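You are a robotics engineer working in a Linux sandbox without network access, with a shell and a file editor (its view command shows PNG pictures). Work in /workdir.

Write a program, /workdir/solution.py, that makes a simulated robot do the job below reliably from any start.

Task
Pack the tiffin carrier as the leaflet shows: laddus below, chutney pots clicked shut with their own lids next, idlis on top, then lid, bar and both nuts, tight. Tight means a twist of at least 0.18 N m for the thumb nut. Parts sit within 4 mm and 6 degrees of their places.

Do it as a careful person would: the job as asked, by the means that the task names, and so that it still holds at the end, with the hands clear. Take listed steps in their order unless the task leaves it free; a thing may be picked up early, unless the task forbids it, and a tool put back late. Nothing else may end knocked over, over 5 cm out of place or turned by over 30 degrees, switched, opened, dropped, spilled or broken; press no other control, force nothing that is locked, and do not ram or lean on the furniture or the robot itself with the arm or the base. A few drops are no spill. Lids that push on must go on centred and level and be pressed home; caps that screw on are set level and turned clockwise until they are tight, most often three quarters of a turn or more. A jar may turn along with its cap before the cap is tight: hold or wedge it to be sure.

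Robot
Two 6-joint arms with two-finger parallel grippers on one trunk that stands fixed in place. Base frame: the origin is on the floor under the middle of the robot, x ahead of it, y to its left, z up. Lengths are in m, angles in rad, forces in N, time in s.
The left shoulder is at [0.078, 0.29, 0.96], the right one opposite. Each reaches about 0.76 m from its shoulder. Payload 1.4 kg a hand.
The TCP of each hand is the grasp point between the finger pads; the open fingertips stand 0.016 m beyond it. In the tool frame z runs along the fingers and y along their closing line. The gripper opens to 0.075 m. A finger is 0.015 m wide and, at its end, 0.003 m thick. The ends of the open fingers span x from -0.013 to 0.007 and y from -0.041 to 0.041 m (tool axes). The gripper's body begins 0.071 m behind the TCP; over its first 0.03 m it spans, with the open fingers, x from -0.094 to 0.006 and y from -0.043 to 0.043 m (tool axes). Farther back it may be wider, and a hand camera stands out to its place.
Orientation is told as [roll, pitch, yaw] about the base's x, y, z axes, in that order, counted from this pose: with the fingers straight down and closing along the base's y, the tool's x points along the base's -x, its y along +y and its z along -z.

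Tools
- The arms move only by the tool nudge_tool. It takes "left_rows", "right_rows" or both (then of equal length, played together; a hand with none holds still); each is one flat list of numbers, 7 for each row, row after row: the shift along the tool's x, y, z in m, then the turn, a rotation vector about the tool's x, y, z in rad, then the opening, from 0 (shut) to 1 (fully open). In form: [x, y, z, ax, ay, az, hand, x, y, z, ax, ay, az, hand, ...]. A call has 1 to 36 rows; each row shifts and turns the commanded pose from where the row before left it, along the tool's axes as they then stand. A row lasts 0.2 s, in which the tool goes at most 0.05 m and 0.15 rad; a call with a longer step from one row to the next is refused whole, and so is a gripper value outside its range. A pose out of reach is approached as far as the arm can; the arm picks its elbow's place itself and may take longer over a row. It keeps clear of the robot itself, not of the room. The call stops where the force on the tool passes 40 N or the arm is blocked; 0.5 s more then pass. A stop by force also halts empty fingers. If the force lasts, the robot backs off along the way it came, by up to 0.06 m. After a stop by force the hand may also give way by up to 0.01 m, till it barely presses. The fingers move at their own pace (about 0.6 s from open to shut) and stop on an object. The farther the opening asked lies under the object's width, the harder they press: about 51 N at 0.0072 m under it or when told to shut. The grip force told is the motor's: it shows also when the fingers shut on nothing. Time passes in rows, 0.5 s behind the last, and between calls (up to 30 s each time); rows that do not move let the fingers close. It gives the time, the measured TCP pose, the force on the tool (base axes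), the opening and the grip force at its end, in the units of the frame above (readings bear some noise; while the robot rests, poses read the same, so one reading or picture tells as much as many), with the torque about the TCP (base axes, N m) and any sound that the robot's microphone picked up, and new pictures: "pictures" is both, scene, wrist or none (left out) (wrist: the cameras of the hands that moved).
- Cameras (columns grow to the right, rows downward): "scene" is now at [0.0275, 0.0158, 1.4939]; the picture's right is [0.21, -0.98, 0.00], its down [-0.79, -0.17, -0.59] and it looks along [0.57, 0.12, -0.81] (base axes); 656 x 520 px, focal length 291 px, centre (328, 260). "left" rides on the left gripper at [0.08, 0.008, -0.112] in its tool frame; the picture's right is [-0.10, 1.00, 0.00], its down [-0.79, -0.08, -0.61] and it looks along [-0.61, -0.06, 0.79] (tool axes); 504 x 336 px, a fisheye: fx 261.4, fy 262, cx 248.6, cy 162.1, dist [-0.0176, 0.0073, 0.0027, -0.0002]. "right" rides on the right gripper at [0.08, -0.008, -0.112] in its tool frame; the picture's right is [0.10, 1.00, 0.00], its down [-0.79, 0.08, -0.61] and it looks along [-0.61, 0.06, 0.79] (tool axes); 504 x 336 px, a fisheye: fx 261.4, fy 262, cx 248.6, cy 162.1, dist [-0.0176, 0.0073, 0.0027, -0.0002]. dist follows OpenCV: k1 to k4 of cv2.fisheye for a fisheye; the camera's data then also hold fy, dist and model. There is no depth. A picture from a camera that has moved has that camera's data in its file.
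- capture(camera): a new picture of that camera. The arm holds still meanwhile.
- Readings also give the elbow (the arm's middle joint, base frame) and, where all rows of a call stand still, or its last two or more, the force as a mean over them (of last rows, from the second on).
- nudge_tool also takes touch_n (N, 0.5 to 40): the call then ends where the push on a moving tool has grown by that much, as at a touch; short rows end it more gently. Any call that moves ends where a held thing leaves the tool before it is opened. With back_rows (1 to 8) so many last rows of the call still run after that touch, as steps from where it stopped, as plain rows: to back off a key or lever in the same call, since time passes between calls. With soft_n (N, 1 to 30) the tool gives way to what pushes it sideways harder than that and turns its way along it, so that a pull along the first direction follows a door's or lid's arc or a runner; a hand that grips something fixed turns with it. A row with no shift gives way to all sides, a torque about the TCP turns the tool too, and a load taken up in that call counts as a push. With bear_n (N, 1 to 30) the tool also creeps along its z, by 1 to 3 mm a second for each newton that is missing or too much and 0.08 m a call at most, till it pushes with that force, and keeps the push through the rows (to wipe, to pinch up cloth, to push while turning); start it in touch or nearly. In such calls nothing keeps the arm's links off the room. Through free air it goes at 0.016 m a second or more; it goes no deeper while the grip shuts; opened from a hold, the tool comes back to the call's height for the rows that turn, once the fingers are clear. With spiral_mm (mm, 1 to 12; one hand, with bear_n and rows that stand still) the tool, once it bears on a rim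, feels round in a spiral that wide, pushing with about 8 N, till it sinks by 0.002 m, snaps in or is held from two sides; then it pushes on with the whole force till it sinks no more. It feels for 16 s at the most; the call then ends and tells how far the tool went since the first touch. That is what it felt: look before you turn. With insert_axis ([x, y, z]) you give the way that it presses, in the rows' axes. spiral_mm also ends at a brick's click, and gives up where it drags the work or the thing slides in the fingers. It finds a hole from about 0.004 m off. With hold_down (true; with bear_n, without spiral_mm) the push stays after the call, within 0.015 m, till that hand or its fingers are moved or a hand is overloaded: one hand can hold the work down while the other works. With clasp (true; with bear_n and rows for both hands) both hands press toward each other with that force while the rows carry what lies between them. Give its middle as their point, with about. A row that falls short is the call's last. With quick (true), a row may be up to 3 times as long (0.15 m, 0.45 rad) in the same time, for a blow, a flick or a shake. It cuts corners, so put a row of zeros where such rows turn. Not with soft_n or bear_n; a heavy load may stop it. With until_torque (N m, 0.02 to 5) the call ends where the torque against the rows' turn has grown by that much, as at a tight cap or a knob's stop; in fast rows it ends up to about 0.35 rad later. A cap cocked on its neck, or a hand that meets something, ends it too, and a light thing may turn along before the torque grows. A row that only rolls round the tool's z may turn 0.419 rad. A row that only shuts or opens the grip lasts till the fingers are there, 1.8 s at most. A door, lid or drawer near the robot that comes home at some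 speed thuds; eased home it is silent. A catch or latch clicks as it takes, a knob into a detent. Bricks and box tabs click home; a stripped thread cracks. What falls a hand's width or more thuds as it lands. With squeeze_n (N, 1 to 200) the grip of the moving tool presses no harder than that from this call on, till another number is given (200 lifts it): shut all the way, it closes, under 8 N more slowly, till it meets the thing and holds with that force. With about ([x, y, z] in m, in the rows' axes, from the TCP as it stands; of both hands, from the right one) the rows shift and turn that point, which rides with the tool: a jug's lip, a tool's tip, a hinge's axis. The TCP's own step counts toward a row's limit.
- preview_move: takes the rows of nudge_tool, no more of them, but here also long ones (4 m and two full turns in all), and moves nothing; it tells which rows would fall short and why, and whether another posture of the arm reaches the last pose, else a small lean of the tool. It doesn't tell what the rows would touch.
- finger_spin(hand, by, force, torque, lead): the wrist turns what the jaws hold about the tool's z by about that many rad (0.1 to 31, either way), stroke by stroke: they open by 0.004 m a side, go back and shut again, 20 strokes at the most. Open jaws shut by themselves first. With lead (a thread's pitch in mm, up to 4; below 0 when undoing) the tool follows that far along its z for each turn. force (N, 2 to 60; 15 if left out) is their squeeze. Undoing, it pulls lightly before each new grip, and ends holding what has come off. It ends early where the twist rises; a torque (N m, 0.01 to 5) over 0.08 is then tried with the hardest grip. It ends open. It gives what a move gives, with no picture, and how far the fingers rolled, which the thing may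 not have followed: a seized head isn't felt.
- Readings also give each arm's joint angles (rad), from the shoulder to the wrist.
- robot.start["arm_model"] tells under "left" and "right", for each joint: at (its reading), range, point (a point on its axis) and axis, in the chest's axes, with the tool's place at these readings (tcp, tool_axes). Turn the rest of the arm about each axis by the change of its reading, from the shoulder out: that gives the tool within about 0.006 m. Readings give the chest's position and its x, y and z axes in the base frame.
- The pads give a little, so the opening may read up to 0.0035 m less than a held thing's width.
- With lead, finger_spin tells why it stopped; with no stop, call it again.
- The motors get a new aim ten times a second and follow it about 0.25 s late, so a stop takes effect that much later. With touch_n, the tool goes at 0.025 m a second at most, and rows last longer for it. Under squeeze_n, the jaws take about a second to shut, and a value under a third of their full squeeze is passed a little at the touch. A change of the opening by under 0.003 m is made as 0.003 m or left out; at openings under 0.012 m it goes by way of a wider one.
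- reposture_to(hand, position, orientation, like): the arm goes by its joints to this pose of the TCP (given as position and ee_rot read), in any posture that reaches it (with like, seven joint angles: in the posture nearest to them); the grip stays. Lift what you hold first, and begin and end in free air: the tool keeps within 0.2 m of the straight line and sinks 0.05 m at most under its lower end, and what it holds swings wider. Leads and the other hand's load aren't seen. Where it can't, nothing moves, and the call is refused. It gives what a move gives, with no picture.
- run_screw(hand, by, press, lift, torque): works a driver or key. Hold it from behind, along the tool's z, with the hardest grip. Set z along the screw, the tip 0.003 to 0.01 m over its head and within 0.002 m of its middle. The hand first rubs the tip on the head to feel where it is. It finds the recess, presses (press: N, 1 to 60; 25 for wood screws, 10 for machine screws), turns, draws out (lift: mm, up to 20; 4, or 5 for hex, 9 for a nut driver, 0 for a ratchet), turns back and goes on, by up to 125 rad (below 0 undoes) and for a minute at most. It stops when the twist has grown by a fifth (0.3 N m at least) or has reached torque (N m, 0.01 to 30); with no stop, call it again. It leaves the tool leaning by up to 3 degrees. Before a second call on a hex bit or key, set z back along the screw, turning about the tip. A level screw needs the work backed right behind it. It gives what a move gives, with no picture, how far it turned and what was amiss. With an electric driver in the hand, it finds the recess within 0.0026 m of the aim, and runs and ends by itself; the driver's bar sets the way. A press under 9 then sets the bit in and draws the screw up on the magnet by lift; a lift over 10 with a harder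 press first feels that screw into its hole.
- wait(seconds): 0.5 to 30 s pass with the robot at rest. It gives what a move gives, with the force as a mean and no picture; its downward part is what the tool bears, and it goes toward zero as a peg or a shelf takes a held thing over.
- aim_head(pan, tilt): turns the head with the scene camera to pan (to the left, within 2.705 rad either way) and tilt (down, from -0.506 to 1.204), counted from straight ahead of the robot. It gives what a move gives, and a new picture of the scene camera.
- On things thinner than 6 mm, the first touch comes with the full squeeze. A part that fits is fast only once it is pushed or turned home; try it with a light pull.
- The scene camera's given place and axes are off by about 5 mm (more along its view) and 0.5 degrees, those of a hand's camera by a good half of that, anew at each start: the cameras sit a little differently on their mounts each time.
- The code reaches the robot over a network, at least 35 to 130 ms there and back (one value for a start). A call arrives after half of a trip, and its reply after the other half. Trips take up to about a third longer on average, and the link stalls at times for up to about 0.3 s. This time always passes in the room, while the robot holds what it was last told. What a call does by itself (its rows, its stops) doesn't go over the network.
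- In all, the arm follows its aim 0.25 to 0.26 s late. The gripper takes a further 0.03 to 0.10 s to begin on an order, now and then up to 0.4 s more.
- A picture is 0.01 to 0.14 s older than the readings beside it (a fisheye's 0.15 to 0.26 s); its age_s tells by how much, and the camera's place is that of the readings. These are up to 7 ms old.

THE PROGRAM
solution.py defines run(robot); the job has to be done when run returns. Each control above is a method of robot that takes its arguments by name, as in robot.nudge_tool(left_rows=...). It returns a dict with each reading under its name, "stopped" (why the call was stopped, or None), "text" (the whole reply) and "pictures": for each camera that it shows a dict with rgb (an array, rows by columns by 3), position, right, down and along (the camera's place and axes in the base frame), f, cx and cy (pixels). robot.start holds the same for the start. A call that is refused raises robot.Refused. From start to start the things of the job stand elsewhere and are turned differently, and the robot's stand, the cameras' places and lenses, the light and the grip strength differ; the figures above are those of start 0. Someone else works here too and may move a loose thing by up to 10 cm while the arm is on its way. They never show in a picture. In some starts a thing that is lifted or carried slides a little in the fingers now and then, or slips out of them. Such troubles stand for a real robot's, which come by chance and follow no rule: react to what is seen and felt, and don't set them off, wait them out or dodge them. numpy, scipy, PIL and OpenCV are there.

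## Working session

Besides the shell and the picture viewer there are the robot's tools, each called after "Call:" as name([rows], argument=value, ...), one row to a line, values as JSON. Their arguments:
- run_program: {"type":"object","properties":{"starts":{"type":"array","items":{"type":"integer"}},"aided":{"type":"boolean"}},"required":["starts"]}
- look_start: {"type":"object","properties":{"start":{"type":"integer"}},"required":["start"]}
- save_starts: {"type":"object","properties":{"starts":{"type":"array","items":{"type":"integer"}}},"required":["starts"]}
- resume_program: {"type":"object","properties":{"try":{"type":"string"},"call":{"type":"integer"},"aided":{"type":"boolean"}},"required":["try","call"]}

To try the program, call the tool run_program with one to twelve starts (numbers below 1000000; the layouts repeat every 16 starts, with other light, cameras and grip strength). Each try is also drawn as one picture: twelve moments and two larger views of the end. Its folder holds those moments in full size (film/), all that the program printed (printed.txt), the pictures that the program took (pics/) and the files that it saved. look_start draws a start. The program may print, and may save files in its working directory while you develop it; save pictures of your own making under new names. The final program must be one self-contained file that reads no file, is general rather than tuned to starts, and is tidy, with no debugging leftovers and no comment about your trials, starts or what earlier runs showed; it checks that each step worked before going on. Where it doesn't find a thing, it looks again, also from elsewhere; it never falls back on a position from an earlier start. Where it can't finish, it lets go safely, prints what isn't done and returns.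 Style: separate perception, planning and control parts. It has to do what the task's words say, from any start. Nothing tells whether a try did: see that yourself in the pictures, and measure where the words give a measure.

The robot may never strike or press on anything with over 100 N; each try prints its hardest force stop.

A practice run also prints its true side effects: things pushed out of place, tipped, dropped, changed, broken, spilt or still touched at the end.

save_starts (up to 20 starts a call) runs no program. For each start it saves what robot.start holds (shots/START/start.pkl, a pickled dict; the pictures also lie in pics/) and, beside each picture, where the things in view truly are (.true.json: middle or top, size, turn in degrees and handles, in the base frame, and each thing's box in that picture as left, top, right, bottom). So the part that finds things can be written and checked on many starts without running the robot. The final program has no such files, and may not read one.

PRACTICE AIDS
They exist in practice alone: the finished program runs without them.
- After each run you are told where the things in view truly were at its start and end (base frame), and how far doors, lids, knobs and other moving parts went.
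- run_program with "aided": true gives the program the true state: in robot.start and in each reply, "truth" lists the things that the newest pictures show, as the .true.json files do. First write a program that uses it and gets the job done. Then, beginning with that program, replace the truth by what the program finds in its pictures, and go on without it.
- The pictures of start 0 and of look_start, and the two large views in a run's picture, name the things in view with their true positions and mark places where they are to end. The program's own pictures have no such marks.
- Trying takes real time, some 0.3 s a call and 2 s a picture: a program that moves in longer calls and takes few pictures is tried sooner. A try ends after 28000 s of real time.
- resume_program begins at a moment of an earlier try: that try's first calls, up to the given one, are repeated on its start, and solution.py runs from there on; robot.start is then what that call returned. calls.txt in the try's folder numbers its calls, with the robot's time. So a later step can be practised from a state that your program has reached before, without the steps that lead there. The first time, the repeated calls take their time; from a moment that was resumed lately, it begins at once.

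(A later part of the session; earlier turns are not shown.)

```bash
cd /workdir && cat src/d_picture.py && cat src/c_parts.py
```

```text
# =====================================================================================
# Perception 1: single pictures. Finds the edges of a part and fits its pose to them.
# =====================================================================================

SHADES = {"orange": (0.7, 0.0, -0.7), "pale": (0.0, 0.7, -0.7), "green": (-0.5, 0.8, -0.3),
          "red": (0.8, -0.4, -0.4), "purple": (-0.5, -0.3, 0.8), "dark": (-0.4, -0.3, -0.7)}
SHADE_ROW = {name: i for i, name in enumerate([*SHADES, "steel", "shiny"])}
GLARE_ROW = len(SHADE_ROW)
TRAY_RGB = np.array([105.0, 92.0, 141.0])
HUES = {"purple": (0.13, 0.40), "wood": (0.33, -0.25), "orange": (0.56, -0.85), "red": (0.95, 0.0),
        "green": (-0.45, -0.5), "grey": (0.0, 0.0)}     # log of red and of blue over green
LEAST_CONTRAST = np.array([5.0, 2.5, 3.0, 4.0, 6.0, 7.0, 2.5, 2.5])   # of an edge, for each shade
PIXEL_NOISE = 0.5


def joined(edges):
    points, along, out = (np.vstack([edge[i] for edge in edges]) for i in range(3))
    return points, along, out, np.concatenate([np.full(len(edge[0]), SHADE_ROW[edge[3]]) for edge in edges])


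def hidden(points, eye, cans, margin):
    """Which points cannot be seen from the eye because a can, grown by the margin, is in the way."""
    if len(cans) == 0:
        return np.zeros(len(points), bool)
    d = (eye - points)[:, None]
    o = points[:, None, :2] - cans[:, :2]
    a, b, c = (d[..., :2] ** 2).sum(-1) + 1e-12, (o * d[..., :2]).sum(-1), (o ** 2).sum(-1)

    def crossing(radius):
        root = np.sqrt(np.maximum(b * b - a * (c - np.maximum(radius, 0) ** 2), 0))
        return (-b - root) / a, (-b + root) / a

    rise = np.maximum(d[..., 2], 1e-6)
    first, last = crossing(cans[:, 3] + margin)
    first = np.maximum(np.maximum(first, (cans[:, 4] - margin - points[:, 2:]) / rise), 0)
    last = np.minimum(np.minimum(last, (cans[:, 5] + margin - points[:, 2:]) / rise), 1)
    bore_first, bore_last = crossing(np.where(cans[:, 2] > 0, cans[:, 2] - margin, 0))
    return ((first < last) & ~((first >= bore_first) & (last <= bore_last))).any(1)


def colour_gains(shot):
    """Gains that give the trays their usual colour, and the number of pixels they rest on."""
    rgb = cv2.GaussianBlur(np.asarray(shot["rgb"], np.float32)[..., :3], (0, 0), 1.5)
    r, g, b = np.moveaxis(np.log(rgb + 6), 2, 0)
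    purple = (r + b - 2 * g > 0.3) & (b > r) & (g > 3.5)
    if purple.sum() < 500:
        return np.ones(3), 0
    return TRAY_RGB / np.median(rgb[purple], 0), int(purple.sum())


class Picture:
    def __init__(self, camera, shot, gains):
        self.camera = camera
        self.stated = camera_pose(shot)
        self.focal = np.array([shot["f"], shot.get("fy", shot["f"])], float)
        self.centre = np.array([shot["cx"], shot["cy"]], float)
        self.fisheye = shot.get("dist")
        self.rgb = cv2.GaussianBlur(np.asarray(shot["rgb"], np.float32)[..., :3], (0, 0), 0.7) * np.float32(gains)
        chroma = np.linalg.norm(self.rgb - self.rgb.mean(2, keepdims=True), axis=2)
        level = (self.rgb / np.float32(gains)).mean(2)
        glare = 0.45 * np.log(level + 20) + 0.4 * np.clip((level - 230) / 20, 0, 1)     # px by which bright things swell
        self.shades = np.vstack([self.rgb @ np.float32(v) for v in SHADES.values()] + [-chroma, -chroma, glare])
        self.free = np.zeros(self.rgb.shape[:2], np.uint8)
        self.free[3:-3, 3:-3] = 1
        if self.fisheye is not None:
            v, u = np.indices(self.free.shape)
            self.free[np.hypot(u - self.centre[0], v - self.centre[1]) > self.focal[0]] = 0

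    def lens(self, angle):
        square, k = np.minimum(angle ** 2, 2.5), self.fisheye
        return 1 + square * (k[0] + square * (k[1] + square * (k[2] + square * k[3])))

    def pixel(self, points):
        """Pixels of points that are given in the camera's frame."""
        if self.fisheye is None:
            return points[..., :2] / np.maximum(points[..., 2:], 1e-3) * self.focal + self.centre
        r = np.hypot(points[..., 0], points[..., 1]) + 1e-12
        angle = np.arctan2(r, points[..., 2])
        return points[..., :2] * (angle * self.lens(angle) / r)[..., None] * self.focal + self.centre

    def ray(self, pixels):
        m = (np.asarray(pixels, float) - self.centre) / self.focal
        if self.fisheye is None:
            return unit(np.concatenate([m, np.ones_like(m[..., :1])], -1))
        angle = r = np.linalg.norm(m, axis=-1) + 1e-12
        for _ in range(4):
            angle = r / self.lens(angle)
        return np.concatenate([m * (np.sin(angle) / r)[..., None], np.cos(angle)[..., None]], -1)

    def cover(self, spheres, margin):
        """Marks what lies behind these spheres (camera's frame) as out of sight."""
        distance = np.linalg.norm(spheres[:, :3], axis=1)
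        near = (spheres[:, 2] > 0.25 * distance) & (distance > 1.3 * spheres[:, 3])
        sizes = self.focal[0] * spheres[:, 3] / (distance if self.fisheye is not None else np.abs(spheres[:, 2]) + 1e-6)
        for at, size in zip(self.pixel(spheres[near, :3]), sizes[near]):
            cv2.circle(self.free, (int(round(at[0])), int(round(at[1]))), int(1.05 * size + margin), 0, -1)

    def index(self, pixels):
        return tuple(np.clip(np.round(pixels[..., i]), 0, self.free.shape[1 - i] - 1).astype(int) for i in (1, 0))

    def is_free(self, pixels):
        return self.free[self.index(pixels)] > 0

    def has_colour(self, pixels, colour):
        rgb = self.rgb[self.index(pixels)]
        level, logs = rgb.mean(-1), np.log(rgb + 6)
        hue = logs[..., [0, 2]] - logs[..., 1:2]
        nearest = np.array(list(HUES))[np.linalg.norm(hue[..., None, :] - list(HUES.values()), axis=-1).argmin(-1)]
        if colour == "white":
            return (nearest == "grey") & (level > 115)
        if colour == "black":
            return ((nearest == "grey") | (nearest == "purple")) & (level < 60)
        return nearest == colour

    def line_strength(self, points, across):
        """How clearly a thin line runs through these points (camera's frame)."""
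        at = [self.pixel(points + k * across) for k in (-0.003, -0.0007, 0.0007, 0.003)]
        levels = np.log(np.array([self.rgb[self.index(a)].mean(-1) + 10 for a in at]))
        return np.abs(np.diff(levels, axis=0)).sum(0) - np.abs(levels[0] - levels[3]), self.is_free(at[1])

    def shade_at(self, pixels, rows):
        rows_each = self.free.shape[0]
        v = np.clip(pixels[..., 1], 0, rows_each - 1) + rows * rows_each
        return cv2.remap(self.shades, np.float32(pixels[..., 0]), np.float32(v), cv2.INTER_LINEAR,
                         borderMode=cv2.BORDER_REPLICATE)

    def project_edges(self, points, along, out):
        """Pixels, tangents and outward normals of edge points given in the camera's frame."""
        at = self.pixel(points)
        tangent = unit(self.pixel(points + 1e-4 * along) - at)
        normal = tangent[..., ::-1] * [1, -1]
        normal *= np.sign((normal * (self.pixel(points + 1e-4 * out) - at)).sum(-1, keepdims=True) + 1e-15)
        return at, tangent, normal

    def falls(self, scan, tangent, rows):
        """How fast a shade falls outward along each scan line."""
        profile = sum(self.shade_at(scan + k * tangent[:, None], rows) for k in (-1.2, 0.0, 1.2)) / 3
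        return (profile[:, :-4] - profile[:, 4:]) / 2

    @staticmethod
    def best_peaks(fall, least, steps, weights):
        before, middle, after = fall[:, :-2], fall[:, 1:-1], fall[:, 2:]
        score = np.where((middle >= before) & (middle > after) & (middle > least), middle, 0) * weights
        best = np.arange(len(fall)), score.argmax(1)
        fine = 0.25 * (before - after)[best] / np.minimum((before - 2 * middle + after)[best], -1e-6)
        return steps[best[1]] + fine, score[best] > 0

    def seek_edges(self, at, tangent, normal, rows, reach, lenient=True):
        """How far outward the best edge lies from each pixel, within reach; NaN where there is none.
        If lenient, a step in brightness will do where a coloured part has its own colour behind it."""
        steps = np.arange(-reach - 1.5, reach + 1.6, 0.5)
        scan, steps = at[:, None] + steps[:, None] * normal[:, None], steps[3:-3]
        weights = self.is_free(scan[:, 3:-3]) * np.exp(-0.5 * (steps / reach) ** 2)
        fall, bright = self.falls(scan, tangent, rows[:, None]), 110 * np.abs(self.falls(scan, tangent, GLARE_ROW))
        fall = np.where(rows[:, None] == SHADE_ROW["shiny"], np.hypot(np.maximum(fall, 0), bright), fall)
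        offset, found = self.best_peaks(fall, LEAST_CONTRAST[rows, None], steps, weights)
        grey_offset, on_grey = self.best_peaks(bright, 2.5, steps, weights)
        on_grey &= ~found & ((rows == SHADE_ROW["steel"]) & (reach < 3.6) | (rows < SHADE_ROW["purple"]) & lenient)
        offset, found = np.where(on_grey, grey_offset, offset), found | on_grey
        inner, outer = self.shade_at(at[:, None] + (offset[:, None] + [-2.5, 2.5])[..., None] * normal[:, None], GLARE_ROW).T
        return np.where(found, offset - (inner - outer), np.nan)


def rough_tray_pose(picture, guess, doubt):
    """The pose near a poor guess that has purple inside the tray's rim and wood round it, and its doubt."""
    points, _, out, _ = joined(Tray().outline(None))
    pixels = np.moveaxis(np.indices(picture.free.shape)[::-1], 0, -1)
    signs = (np.float32(picture.has_colour(pixels, "purple")) - picture.has_colour(pixels, "wood")) * picture.free
    dice, best, spread = np.random.default_rng(0), np.zeros(6), 1.5 * doubt
    for margin in (0.024, 0.016, 0.010, 0.007, 0.005, 0.004):
        offs = dice.multivariate_normal(best, spread, 700, check_valid="ignore")
        R = Rotation.from_rotvec(offs[:, 3:]).as_matrix().transpose(0, 2, 1)
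        scores = -0.002 * (offs @ np.linalg.pinv(doubt) * offs).sum(1)
        for k in (-1.0, -0.4, 0.4, 1.0):
            seen = apply(guess, (points + k * margin * out) @ R + offs[:, None, :3])
            scores -= np.sign(k) * signs[picture.index(picture.pixel(seen))].mean(1) / 4
        elite = offs[np.argsort(-scores)[:35]]
        best, spread = elite.mean(0), 1.5 * np.cov(elite.T) + 0.002 * doubt
    return guess @ small_move(best), spread + 0.01 * doubt


class Sighting:
    """The pose of a part in the camera's frame, fitted to its edges in one picture."""

    def __init__(self, picture, part, guess, doubt, shown, lenient=True):
        self.pose, self.support, self.share = guess, 0, 0.0
        self.expected = 0
        reach = None
        while reach != 2.0:
            R = self.pose[:3, :3]
            points, along, out, rows = (a[shown] for a in joined(part.outline(inverse(self.pose)[:3, 3])))
            seen = apply(self.pose, points)
            at, tangent, normal = picture.project_edges(seen, along @ R.T, out @ R.T)
            scale = picture.focal[0] / np.linalg.norm(seen, axis=1)
            if reach is None:
                reach = self.first_reach(points, scale, doubt)
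            else:
                reach = max(0.6 * reach, 2.0)
            free = picture.is_free(at)
            offset = picture.seek_edges(at, tangent, normal, rows, reach, lenient)
            found = free & ~np.isnan(offset)
            self.expected = int(free.sum())
            if found.sum() < 6:
                return
            edge = at[found] + offset[found, None] * normal[found]
            planes = unit(np.cross(picture.ray(edge), along[found] @ R.T))
            planes *= (np.sign((planes * (out[found] @ R.T)).sum(1)) * scale[found])[:, None]
            spacing = np.median(np.linalg.norm(np.diff(at, axis=0), axis=1))
            for width in (reach / 2, reach / 3, max(reach / 5, 0.6)):
                miss = (planes * apply(self.pose, points[found])).sum(1)
                local = planes @ self.pose[:3, :3]
                J = np.c_[local, np.cross(points[found], local)]
                weight = min(spacing / 3, 1.0) / (1 + (miss / (2 * width)) ** 2) ** 2 / max(width * 0.8, PIXEL_NOISE) ** 2
                H, slope = self.information(J, miss, weight, normal[found])
                moved = move_of(inverse(guess) @ self.pose)
                step = doubt @ np.linalg.solve(np.eye(6) + H @ doubt, H @ moved - slope) - moved
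                self.pose = guess @ small_move(moved + step)
        values, axes = np.linalg.eigh(H)
        sure = values > 1e-9 * values[-1]
        self.rows = (axes[:, sure] * np.sqrt(values[sure])).T
        self.rest = -(axes[:, sure] / np.sqrt(values[sure])).T @ (slope + H @ step)
        miss = miss + J @ step
        self.support = int((np.abs(miss - np.clip(np.median(miss), -0.6, 0.6)) < 0.8).sum())
        self.share = self.support / self.expected

    @staticmethod
    def first_reach(points, scale, doubt):
        spread = [np.trace(G @ doubt @ G.T) for G in (np.c_[np.eye(3), -skew(p)] for p in points[::7])]
        return float(np.clip(2.0 * np.sqrt(max(spread)) * np.median(scale), 3.5, 40.0))

    @staticmethod
    def information(J, miss, weight, normals):
        """Normal equations, less what a common bias of the edges or of the shape could explain."""
        bias = np.c_[0.25 * np.ones(len(J)), 0.12 * normals, J * np.r_[[0.00012] * 3, [0.002] * 3]]
        A = np.c_[J, miss]
        cross = A.T @ (bias * weight[:, None])
        M = A.T @ (A * weight[:, None]) - cross @ np.linalg.solve(np.eye(9) + bias.T @ (bias * weight[:, None]), cross.T)
        return M[:6, :6], M[:6, 6]


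# =====================================================================================
# The parts. Each has its origin in the middle of its underside and its x along the
# line of the rods. An outline is a list of edges: points, directions along the edge,
# outward directions, and the shade in which the part stands out from what lies behind.
# Its bulk is a list of upright cans: x, y, inner radius, outer radius, bottom, top.
# =====================================================================================

TABLE_Z = 0.74
TRAY_HALF_X, TRAY_HALF_Y, TRAY_RIM, TRAY_FLOOR = 0.160, 0.155, 0.0146, 0.004
ROD_X, ROD_R, TIP_R, ROD_TOP, THREAD_START = 0.0685, 0.0029, 0.0027, 0.181, 0.161
PLATE_R, PLATE_H, LUG_X, LUG_Y = 0.0603, 0.0088, 0.079, 0.012
TIN_R, TIN_H, TIN_WALL, TIN_FLOOR, TIN_FOOT, DIVIDER_H = 0.0586, 0.0477, 0.002, 0.006, 0.003, 0.017
EAR_R, HOLE_R, EAR_H, TIN_EAR_Z, LID_EAR_Z = 0.0088, 0.0035, 0.003, 0.044, 0.0063
LID_R, LID_EDGE, KNOB_R, KNOB_TOP = 0.0587, 0.0041, 0.0169, 0.0185
LADDU_R, LADDU_CUP = 0.0168, 0.002
IDLI_R, IDLI_H = 0.0192, 0.023
POT_R, POT_FOOT, POT_H, SEAT_X, SEAT_R, SEAT_H = 0.0214, 0.0209, 0.0267, 0.027, 0.024, 0.009
CAP_R, CAP_H, CAP_SKIRT = 0.0247, 0.0096, 0.004
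BAR_X, BAR_Y, BAR_TOP, BAR_HOLE_R = 0.0788, 0.0104, 0.0145, 0.0036
HANDLE_X, HANDLE_R, HANDLE_Z, STAY_X = 0.021, 0.007, 0.048, 0.024
NUT_R, NUT_H, BORE_R, COLLAR_R, COLLAR_H = 0.01265, 0.018, 0.0032, 0.009, 0.0049
NUT_SLIDE, NUT_TRAVEL, PITCH = 0.008, 0.006, 0.001     # a nut slides onto its rod, then is screwed down
TIN_STEP, FOOD_RING = 0.045, 0.0323
TILTS = np.arange(0.0, 0.95, 0.1)       # how far the fingers may lean away from the arm


def ring(centre, radius, shade, count, arc=(0.0, 2 * np.pi), out=1):
    a = arc[0] + (arc[1] - arc[0]) * (np.arange(count) + 0.5) / count
    return centre + radius * heading(a), heading(a + np.pi / 2), out * heading(a), shade


def line(a, b, out, shade, count):
    a, b = np.asarray(a, float), np.asarray(b, float)
    t = (np.arange(count)[:, None] + 0.5) / count
    return a + t * (b - a), np.tile(unit(b - a), (count, 1)), np.tile(unit(out), (count, 1)), shade


def cylinder_sides(eye, a, b, radius, shade, count):
    """The two straight edges of a cylinder's silhouette."""
    axis = unit(b - a)
    toward = eye - a - axis * ((eye - a) @ axis)
    cosine = min(radius / np.linalg.norm(toward), 1.0)
    outs = [cosine * unit(toward) + s * np.sqrt(1 - cosine ** 2) * np.cross(axis, unit(toward)) for s in (1, -1)]
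    return [line(a + radius * out, b + radius * out, out, shade, count) for out in outs]


def rounded(eye, radius, height, shade, count, arc=np.pi):
    """Silhouette of a ball, or of a disc with a round edge, up to an angle either side of its top."""
    centre = EZ * height / 2
    view = unit(eye - centre)
    side = unit(np.cross(EZ + 0.001 * EX, view))
    a = arc * (2 * np.arange(count)[:, None] + 1 - count) / count
    out = np.cos(a) * np.cross(view, side) + np.sin(a) * side
    for _ in range(3):
        points = centre + (radius - height / 2) * unit(out * [1, 1, 0]) + height / 2 * out
        rays = unit(eye - points)
        out = unit(out - rays * (out * rays).sum(1, keepdims=True))
    return points, np.cross(rays, out), out, shade


def ear_edges(z):
    edges = []
    for a in (0.0, np.pi):
        centre = ROD_X * heading(a) + EZ * z
        edges += [ring(centre, EAR_R, "shiny", 18, (a - 2.2, a + 2.2)), ring(centre, HOLE_R, "shiny", 10, out=-1)]
    return edges


def rim_edges(radius, z):
    return [ring(EZ * z, radius, "steel", 36, (a + 0.2, a + np.pi - 0.2)) for a in (0.0, np.pi)]


def pinches(c, inset, lowest=0.002):
    """Hand poses (rows of coordinates) with the pads on a point, this far from the fingers' ends."""
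    T = hand_pose(c) @ pose(p=[0.4 * inset - 0.0005, 0, inset - FINGERTIP[0, 2]])
    T[:, 2, 3] += np.maximum(lowest - carried(T, np.c_[FINGERTIP, [0, 0]])[..., 2].min(1), 0)
    return T


def upright_pinches(z, inset, lowest=0.002, rolls=(0.0,)):
    return pinches(grid([0], [0], [z], rolls, -TILTS, [0]), inset, lowest)


class Part:
    name = ""
    period = None       # turn after which the part looks the same; None if it is round
    radius = 0.0
    height = 0.0
    face = 0.0          # height at which it shows as a patch of its colour
    colour = "grey"
    weight = 0.0
    width = 0.0         # between the fingers
    squeeze = FULL_SQUEEZE
    spare = 0.014       # by how much the fingers stand wider on their way to it
    release = 0.0045    # and when they leave it
    hole = None         # height at which it first meets the rods, if it goes on them
    catch = 0.0015      # how far off a rod may be and still slip in
    sight = 0.004       # from how far above the rods' tips it is aimed
    drops = (0.0,)      # heights over its place from which it may be let go
    play = 0.004        # how far from its place it may be seen

    def __repr__(self):
        return self.name

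    def turns(self):
        """The turns after which it looks the same."""
        return np.array([flat_pose(0, 0, 0, a) for a in np.arange(0, 2 * np.pi - 0.01, self.period or np.pi / 12)])

    def holds(self):
        """Poses of a hand that holds it, but for those turns."""
        raise NotImplementedError

    def fittings(self):
        """Further cans that a hand must keep off."""
        return []

    def outline(self, eye):
        raise NotImplementedError

    def cans(self):
        return [(0, 0, 0, self.radius, 0, self.height)]


class Tray(Part):
    name, period, radius, height, colour = "tray", np.pi, TRAY_HALF_X, TRAY_RIM, "purple"

    def outline(self, eye):
        x, y, z, c = TRAY_HALF_X, TRAY_HALF_Y, TRAY_RIM, 0.025
        return ([line((s * x, c - y, z), (s * x, y - c, z), s * EX, "purple", 24) for s in (1, -1)]
                + [line((c - x, s * y, z), (x - c, s * y, z), s * EY, "purple", 24) for s in (1, -1)])

    def cans(self):
        return []


class Frame(Part):
    name, period, radius, height, face = "frame", np.pi, PLATE_R, PLATE_H, PLATE_H
    width, spare, release, weight = 2 * ROD_R, 0.024, 0.016, 4.6

    def fittings(self):
        return [(s * ROD_X, 0, 0, ROD_R + 0.004, 0, ROD_TOP + 0.002) for s in (1, -1)]

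    def holds(self):
        return pinches(grid([ROD_X], [0], [0.145], [0], -TILTS[1::2], np.arange(24) * np.pi / 12), 0.010)

    def outline(self, eye):
        edges = [ring(EZ * PLATE_H, PLATE_R, "steel", 30, (a + 0.3, a + np.pi - 0.3)) for a in (0.0, np.pi)]
        for s in (1, -1):
            near, end, foot = (np.array([s * x, 0, PLATE_H]) for x in (PLATE_R + 0.003, LUG_X, ROD_X))
            edges.append(line(end - 0.009 * EY, end + 0.009 * EY, s * EX, "steel", 5))
            edges += [line(near + t * LUG_Y * EY, end + t * LUG_Y * EY, t * EY, "steel", 5) for t in (1, -1)]
            thread, tip = (foot + EZ * (z - PLATE_H) for z in (THREAD_START, ROD_TOP))
            edges += cylinder_sides(eye, thread + 0.002 * EZ, tip - 0.002 * EZ, ROD_R, "steel", 8)
            edges.append(ring(tip, 0.7 * ROD_R, "steel", 3, bearing(foot - eye) + np.array([-0.6, 0.6])))
        return edges

    def cans(self):
        return ([(0, 0, 0, PLATE_R, 0, PLATE_H)]
                + [(s * ROD_X, 0, 0, r, 0, z) for s in (1, -1) for r, z in ((LUG_Y, PLATE_H), (ROD_R, ROD_TOP))])


class StackedFrame(Frame):
    """The frame under the full stack, where the tips of its rods are all that counts."""

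    radius = ROD_R

    def outline(self, eye):
        edges = []
        for tip in grid([-ROD_X, ROD_X], [0], [ROD_TOP]):
            edges.append(ring(tip, TIP_R, "shiny", 8, bearing(tip - eye) + np.array([-1.4, 1.4])))
            edges += cylinder_sides(eye, tip - 0.008 * EZ, tip - 0.001 * EZ, ROD_R, "shiny", 6)
        return edges


class Tin(Part):
    name, period, radius, height, face = "tin", np.pi, TIN_R, TIN_H, TIN_H
    width, spare, release, weight, hole = 0.004, 0.022, 0.008, 0.8, TIN_EAR_Z - EAR_H

    def holds(self):
        a, side, tilt = grid(np.radians(np.arange(60, 121, 10)), [1, -1], TILTS).T
        wall = (TIN_R - TIN_WALL) * heading(a) + EZ * (TIN_H - 0.014)
        return pinches(np.c_[wall, 0 * a, -tilt, a + side * np.pi / 2], 0.006)

    def outline(self, eye):
        return rim_edges(TIN_R, TIN_H) + ear_edges(TIN_EAR_Z)

    def cans(self):
        return ([(0, 0, TIN_R - TIN_WALL, TIN_R, 0, TIN_H), (0, 0, 0, TIN_R, 0, TIN_FLOOR)]
                + [(s * ROD_X, 0, HOLE_R, EAR_R, TIN_EAR_Z - EAR_H, TIN_EAR_Z) for s in (1, -1)])


class DividedTin(Tin):
    name = "divided tin"

    def fittings(self):
        return [(*xy, 0, 0.0015, 0, DIVIDER_H) for t in np.linspace(-0.054, 0.054, 28) for xy in ((t, 0), (0, t))]


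class PotTin(Tin):
    name = "pot tin"


class Lid(Part):
    name, period, radius, height, face = "lid", np.pi, LID_R, KNOB_TOP, LID_EDGE
    width, release, weight, hole = 2 * KNOB_R, 0.010, 0.5, LID_EAR_Z - EAR_H

    def holds(self):
        return pinches(grid([0], [0], [0.013], [0], -TILTS, np.arange(12) * np.pi / 12), 0.003, 0.0085)

    def outline(self, eye):
        return rim_edges(LID_R, LID_EDGE) + ear_edges(LID_EAR_Z)

    def cans(self):
        return ([(0, 0, 0, LID_R, 0, LID_EDGE), (0, 0, 0, KNOB_R, 0, KNOB_TOP)]
                + [(s * ROD_X, 0, HOLE_R, EAR_R, LID_EAR_Z - EAR_H, LID_EAR_Z) for s in (1, -1)])


class Laddu(Part):
    name, radius, height, face, colour = "laddu", LADDU_R, 2 * LADDU_R, LADDU_R, "orange"
    width, squeeze, drops, play = 2 * LADDU_R, SOFT_SQUEEZE, (0.001, 0.004), 0.007

    def holds(self):
        return upright_pinches(LADDU_R, 0.003, rolls=(-0.1, 0.0, 0.1))

    def outline(self, eye):
        return [rounded(eye, LADDU_R, 2 * LADDU_R, "orange", 32)]

    def cans(self):
        return [(0, 0, 0, LADDU_R * r, 0, LADDU_R * (1 + h)) for r, h in ((1, 0.4), (0.85, 0.75), (0.55, 1))]


class Idli(Part):
    name, radius, height, face, colour = "idli", IDLI_R, IDLI_H, IDLI_H / 2, "white"
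    width, squeeze, drops, play = 2 * IDLI_R, SOFT_SQUEEZE, (0.005, 0.008), 0.007

    def holds(self):
        return upright_pinches(IDLI_H / 2, 0.003, rolls=(-0.14, 0.0, 0.14))

    def outline(self, eye):
        return [rounded(eye, IDLI_R, IDLI_H, "pale", 30, 2.3)]

    def cans(self):
        return [(0, 0, 0, IDLI_R, 0, 0.7 * IDLI_H), (0, 0, 0, 0.75 * IDLI_R, 0, IDLI_H)]


class Pot(Part):
    radius, height, face = POT_R, POT_H, POT_H / 2
    width, squeeze, spare = 2 * POT_R, LIGHT_SQUEEZE, 0.012

    def __init__(self, colour):
        self.name, self.colour = colour + " pot", colour

    def holds(self):
        return upright_pinches(POT_H - 0.008, 0.005)

    def outline(self, eye):
        a = bearing(eye)
        return [ring(EZ * POT_H, POT_R, self.colour, 32, (a + 1.1, a + 2 * np.pi - 1.1)),
                ring(EZ * 0.0, POT_FOOT, self.colour, 12, (a - 1.35, a + 1.35))]


class Cap(Part):
    radius, height, face = CAP_R, CAP_H, CAP_H / 2
    width, squeeze, spare = 2 * CAP_R, LIGHT_SQUEEZE, 0.011

    def __init__(self, colour):
        self.name, self.colour = colour + " pot lid", colour

    def holds(self):
        return upright_pinches(0.005, 0.003, 0.0015)

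    def outline(self, eye):
        a = bearing(eye)
        return [ring(EZ * CAP_H, CAP_R, self.colour, 28, (a + 1.2, a + 2 * np.pi - 1.2)),
                ring(EZ * 0.0, CAP_R, self.colour, 18, (a - 1.3, a + 1.3))]


class Bar(Part):
    name, period, radius, height, face = "bar", np.pi, BAR_Y, BAR_TOP, BAR_TOP
    width, release, weight, hole = 0.052, 0.010, 0.5, 0.0

    def holds(self):
        return pinches(grid([0], [0], [HANDLE_Z - 0.004], [0], -TILTS, [np.pi / 2]), 0.008)

    def outline(self, eye):
        x, y, z = BAR_X, BAR_Y, BAR_TOP
        edges = [line((-x, s * y, z), (x, s * y, z), s * EY, "steel", 24) for s in (1, -1)]
        edges += [line((s * x, -y, z), (s * x, y, z), s * EX, "steel", 8) for s in (1, -1)]
        edges += [ring(np.array([s * ROD_X, 0, z]), BAR_HOLE_R, "dark", 10) for s in (1, -1)]
        ends = [np.array([s * 0.8 * HANDLE_X, 0, HANDLE_Z]) for s in (1, -1)]
        return edges + cylinder_sides(eye, *ends, HANDLE_R, "dark", 8)

    def cans(self):
        return ([(x, 0, 0, BAR_Y, 0, BAR_TOP) for x in np.linspace(-ROD_X, ROD_X, 9)]
                + [(x, 0, 0, HANDLE_R, HANDLE_Z - HANDLE_R, HANDLE_Z + HANDLE_R) for x in np.linspace(-0.018, 0.018, 5)])


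class Nut(Part):
    name, radius, height, face, colour = "nut", NUT_R, NUT_H, NUT_H / 2, "black"
    width, release, hole, catch, sight = 2 * NUT_R, 0.012, 0.0, 0.001, 0.015

    def holds(self):
        return pinches(grid([0], [0], [0.011], [0], [-0.4, -0.5, -0.6, -0.7], [0]), 0.003, 0.006)

    @staticmethod
    def turning_holds():
        """At these leans the wrist stays about over the nut while the hand turns round it."""
        return pinches(grid([0], [0], [0.011], [0], [-0.25, -0.35, -0.15, -0.5, -0.6, -0.7, -0.8], [0]), 0.003, 0.006)

    def outline(self, eye):
        a, across = bearing(eye), np.linspace(-0.9, 0.9, 18) * NUT_R
        depths = [np.sqrt(np.maximum(r ** 2 - across ** 2, 0)) for r in (NUT_R, COLLAR_R)]
        collar = (depths[1] > 0.003) & (depths[0] - depths[1] < COLLAR_H * np.hypot(*eye[:2]) / eye[2])
        r, z = np.where(collar, [[COLLAR_R], [0.0]], [[NUT_R], [COLLAR_H]])[..., None]
        out = heading(a + np.arcsin(across / r[:, 0]))
        return [ring(EZ * NUT_H, NUT_R, "steel", 18, (a + 1.9, a + 2 * np.pi - 1.9)), ring(EZ * NUT_H, BORE_R, "dark", 10),
                (r * out + z * EZ, np.cross(EZ, out), out, "dark")]

    def cans(self):
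        return [(0, 0, 0, COLLAR_R, 0, COLLAR_H), (0, 0, 0, NUT_R, COLLAR_H, NUT_H)]
```

```bash
cd /workdir && grep -n "lid" runs/027_start32/log.txt | head -60 | cut -c1-260; cat dev/trial.py | head -150
```

```text
47:[47] look l cam 1.6mm 0.39deg tra:97 tin:96 tin:81 tin:74 lid:99
49:[49] look l cam 1.0mm 0.10deg tra:100 tin:97 tin:85 tin:98 lid:98
51:[52] look l cam 0.8mm 0.11deg tra:100 fra:85 tin:88 tin:95 tin:93 lid:81
63:[58] look s cam 1.9mm 0.12deg tra:100 tra:100 fra:99 lad:100 lad:88 idl:100 idl:100 redC:74 greC:76 red:98 gre:98 nut:93 nut:93 lad:100 lad:100 idl:100 bar:90 idl:97 div:89 pot:79 div:86 lid:88
116:[106] look l cam 0.8mm 0.08deg fra:80 div:95 pot:93 div:82 lid:100
124:[112] look l cam 0.7mm 0.09deg fra:87 div:83 pot:85 div:67 lid:100
126:[115] look l cam 0.3mm 0.08deg fra:82 div:94 pot:91 div:86(0.6,1.2) lid:100
162:[145] look r cam 2.0mm 0.14deg tra:100 tra:90 lad:100(0.3,0.1) idl:95 idl:90 redC:100 greC:100 gre:95 bar:87 div:62 div:93(1.2,0.2) lid:59
166:[148] look r cam 0.8mm 0.04deg tra:100 idl:79 idl:80 redC:98 gre:82 bar:67 div:59 div:87 lid:51
178:[159] look r cam 0.3mm 0.10deg tra:100 tra:97 lad:72(1.4,0.1) idl:94 idl:93 redC:98 greC:100 gre:93 nut:67 bar:90 div:62 div:91(0.8,0.1) lid!33
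247:[210] look r cam 1.1mm 0.17deg tra:100 tra:96 fra:76(1.5,0.5) idl:89 idl:93 redC:100 gre:95 lad:78(1.8,0.6) lad:90(0.2,0.1) bar:84 div:85(1.6,0.7) lid:54(1.0,0.8)
250:[212] look r cam 0.7mm 0.11deg tra:98 tra:96 fra:92 lad:76 idl:90 redC:100 gre:95 bar:87 div:78 lid:56
363:[302] STEP 13 the green pot's lid
386:[321]   DIP green pot lid [-0.3 -0.1  0.3] frame missed 0.27
387:[321]   LEAVE green pot lid [  0.1  -0.3   4.3  -5.8   5.8 -27.4]
400:[331] STEP 14 the red pot's lid
403:[333] the red pot lid is not to be seen
404:[333]   LOCATE red pot lid
427:[352]   DIP red pot lid [-0.7 -1.1 -0.1] frame unseen 0.00
428:[352]   LEAVE red pot lid [  0.6  -1.1   3.9   8.5   0.9 -12.8]
444:[368] look r cam 0.9mm 0.08deg tra:100 tra:100 fra:76 idl:93 idl:93 redC:80(1.5,0.5) greC:70 nut:70 bar:86 div:67 pot:93 lid:55
498:[411] look r cam 1.3mm 0.09deg tra:100 tra:93 fra:83(1.3,0.1) idl:93 idl:93 idl:80(0.2,0.3) bar:82 div:89(1.8,0.2) lid!19
513:[424] look r cam 1.1mm 0.07deg tra:100 tra:100 fra:82 idl:90 idl:93 idl:84(1.4,0.3) bar:83 div:85(0.8,0.3) lid!4
610:[496] STEP 20 the lid
613:[499] look l cam 0.5mm 0.06deg tra:98 lid:54(1.3,2.6)
617:[501] look l cam 0.6mm 0.07deg tra:100 lid:52
619:[504] look l cam 0.3mm 0.04deg tra:96 lid:51(0.4,6.7)
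628:[511]   DIP lid [-0.1 -0.5 -6.8] frame unseen 0.70
629:[512] look l cam 0.2mm 0.03deg tra:88 bar:81 div:72 lid:54(0.3,4.9)
631:[514] look l cam 0.1mm 0.01deg tra:96 bar:88 div:65 lid:52(0.3,0.5)
636:[517]   LEAVE lid [ 0.7 -0.3 -0.3  1.4 -2.2 -1.7]
638:[521] look l cam 0.4mm 0.10deg tra:100 fra:87 bar:78 lid:60(0.8,5.0)
639:[521]   APPROVE lid [ -0.1   0.2   0.4   7.8  -4.6 -24.1] 0.60
641:[521] TRUE frame [413. 110.] -41.0| tin(-1,1,z9,y-1) tin(0,-0,z54,y0) tin(0,-0,z99,y-1) lid(0,1,z144,y84) laddu(24,24,z13,t5) idli(24,22,z105) laddu(-23,25,z14,t1) idli(22,-22,z105) laddu(23,-21,z14,t1) idli(-22,-22,z105) laddu(-24,-21,z15,t1) idli(-22,24,
656:[534] look r cam 0.2mm 0.03deg fra:100(3.6,0.5) bar:86(0.2,0.9) lid:63(1.2,1.4)
664:[540] look r cam 0.4mm 0.02deg fra:100 bar:85(0.1,0.5) lid:52
670:[545] look r cam 0.3mm 0.04deg fra:100 bar:89(0.2,0.0) lid:57
677:[551] look r cam 0.2mm 0.01deg fra:100 bar:86(0.1,0.1) lid:52
687:[560] look r cam 0.1mm 0.02deg fra:100 bar:89(0.2,0.1) lid:54
693:[565] look r cam 0.2mm 0.02deg fra:100 bar:88(0.1,0.2) lid:54
696:[567] look r cam 0.1mm 0.01deg fra:100 bar:87(0.0,0.2) lid:52
699:[569] look r cam 0.1mm 0.01deg bar:86(0.4,0.3) lid:51
705:[574] look r cam 0.2mm 0.03deg fra:100 bar:90(0.2,0.3) lid:56
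713:[580] look r cam 0.1mm 0.01deg fra:100(0.8,2.7) bar:86(0.1,0.2) lid:63
722:[587] look r cam 0.1mm 0.02deg bar:88(0.0,0.1) lid:52
725:[589] look r cam 0.2mm 0.02deg bar:91(0.0,0.0) lid:51
748:[607] TRUE frame [413. 110.] -41.0| tin(-1,1,z9,y-1) tin(0,-0,z54,y0) tin(0,-0,z99,y-1) lid(0,1,z144,y84) laddu(24,24,z13,t5) idli(24,22,z105) laddu(-23,25,z14,t1) idli(22,-22,z105) laddu(23,-21,z15,t1) idli(-22,-22,z105) laddu(-24,-21,z15,t1) idli(-22,24,
751:[609] look r cam 0.5mm 0.17deg tra:82 fra:80 nut:78(4.3,0.0) nut:70(4.7,0.0) lid:54
759:[616] look r cam 0.5mm 0.08deg tra:79 fra!25 nut:70 nut:90(0.5,0.6) lid:69
762:[619]   LOCATE lid
764:[621] look r cam 0.3mm 0.02deg fra:90 nut:90(0.2,0.5) bar:70 lid:68
780:[634] look r cam 0.2mm 0.03deg fra:93(0.8,0.0) nut:79(0.1,0.2) bar:78 lid:75(2.1,0.2)
784:[642] look l cam 0.3mm 0.18deg tra:93 fra:80(1.3,0.4) nut:76(1.5,0.4) bar:79(1.5,0.5) lid:88(1.4,1.5)
786:[644] look l cam 0.3mm 0.05deg fra:90 nut:74 bar:70 div:63(1.2,1.2) lid:80
790:[651] look l cam 0.2mm 0.05deg fra:100 nut:72 bar:70 lid:81
795:[659] look l cam 0.1mm 0.03deg fra:100 nut:67 bar:72 lid:79
799:[666] look l cam 0.1mm 0.02deg fra:100 nut:72 bar:72 lid:78
803:[673] look l cam 0.1mm 0.02deg fra:95 nut:74 bar:72 lid:83
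808:[681] look l cam 0.2mm 0.03deg fra:95 nut:63 bar:74 lid:80
816:[692] look l cam 0.1mm 0.02deg fra:100(0.7,0.1) nut:63 bar:74(0.7,0.1) lid:82(0.7,0.1)
from harness import *
import harness
def show(job):
    for t in job.world.things: say('  ', t, mm(job.world.where(t)[:3, 3]), '%.1f' % np.degrees(yaw_of(t.pose)), '%.2f' % job.seat_votes.get(t, 0))
def rel(job, thing, goal): return mm(move_of(inverse(goal.pose) @ job.world.where(thing)))
def true_stack(job):
    T = harness.R.seen; f = [x for x in T if x['name'] == 'tiffin frame']
    if not f: return ''
    F = flat_pose(*f[0]['centre'][:2], .74, np.radians(f[0]['yaw'])); out = ['frame %s %s|' % (mm(F[:2, 3]), f[0]['yaw'])]
    for x in T:
        p = apply(inverse(F), x['centre'])
        if np.hypot(*p[:2]) < .085 and x is not f[0]: out.append('%s(%.0f,%.0f,z%.0f%s%s)' % (x['name'].split()[-1], *(p[:2] * 1e3), (x['foot_top_z'][0] - .74) * 1e3, ',y%.0f' % wrap(x['yaw'] - f[0]['yaw'], 180) if x['size'][0] > .1 or 'nut' in x['name'] else '', ',t%s' % x['tilt'] if x['tilt'] else ''))
    return ' '.join(out)
def steps(job, tag, upto=99):
    try:
        for i, (name, step, *args) in enumerate(job.steps()):
            if i > (-1 if tag is None else tag) and i <= upto:
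                say('STEP', i, name); job.persist(step, *args); checkpoint(job, i); say('TRUE', true_stack(job))
        if upto == 99: print('ALL DONE')
    except Setback: print('GAVE UP at', name)
    if upto == 99: job.withdraw(); job.overview()
    print(true_stack(job))
def collide(job, tag):
    rb = harness.R._r; rng = np.random.default_rng(int(rb.start['left_position'][0] * 1e4)); out = []
    def goto(h, c):
        return rb.reposture_to(hand=h, position=[float(v) for v in c[:3]], orientation=[float(v) for v in c[3:]])
    def hold(h, p, tilts):
        k = job.world.arms[h].kin
        for _ in range(200):
            T = flat_pose(*p, bearing(p - k.shoulder) + rng.uniform(-1.7, 1.7)) @ hand_pose([0, 0, 0, 0, -rng.uniform(*tilts), 0])
            if k.slack(k.solve(T)) > 0.12: return T
    for h in HANDS: goto(h, np.array(PARKED[h]) + [0, 0, .02, 0, 0, 0])
    for i in range(24):
        A = HANDS[i % 2]; B = other_hand(A); kA, kB = (job.world.arms[h].kin for h in (A, B))
        spot = np.array([rng.uniform(.31, .41), rng.uniform(-.06, .12), .975]); d = heading(bearing(spot - job.world.arms['right'].kin.shoulder) + np.pi / 2) * ROD_X * (1 if A == 'left' else -1)
        TA = hold(A, spot + d, (.15, .8))
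        if TA is None: continue
        try:
            goto(B, np.array(PARKED[B]) + [0, 0, .02, 0, 0, 0]); c = hand_coordinates(TA); goto(A, c + [0, 0, .02, 0, 0, 0])
            rb.nudge_tool(left_rows=[0] * 6 + [.4], right_rows=[0] * 6 + [.5]); r = rb.nudge_tool(left_rows=[0] * 6 + [.4], right_rows=[0] * 6 + [.5])
        except rb.Refused as e: print(e); continue
        T0 = hand_pose(np.array(PARKED[B]) + [0, 0, .02, 0, 0, 0])
        for _ in range(25):
            TB = hold(B, spot - d, (.15, .8))
            if TB is None: continue
            v = unit(unit(d) + .5 * rng.normal(size=3) * [1, 1, .5] - .3 * EZ)
            Ts = [T0] + [shifted(TB, v * s) for s in np.r_[-.11, np.linspace(-.1, .1, 34)]]
            rows = [float(x) for a, b in zip(Ts, Ts[1:]) for x in (*move_of(inverse(a) @ b), .5)]
            try: p = rb.preview_move(**{B + '_rows': rows}); out.append((A, r[A + '_joint angles'], r[A + '_grip_width'], hand_pose(c + [0, 0, .02, 0, 0, 0]), Ts, p['text'], {k: v for k, v in p.items() if k not in ('text', 'truth')}))
            except rb.Refused as e: print(e)
        pickle.dump(out, open('collide.pkl', 'wb'))
```

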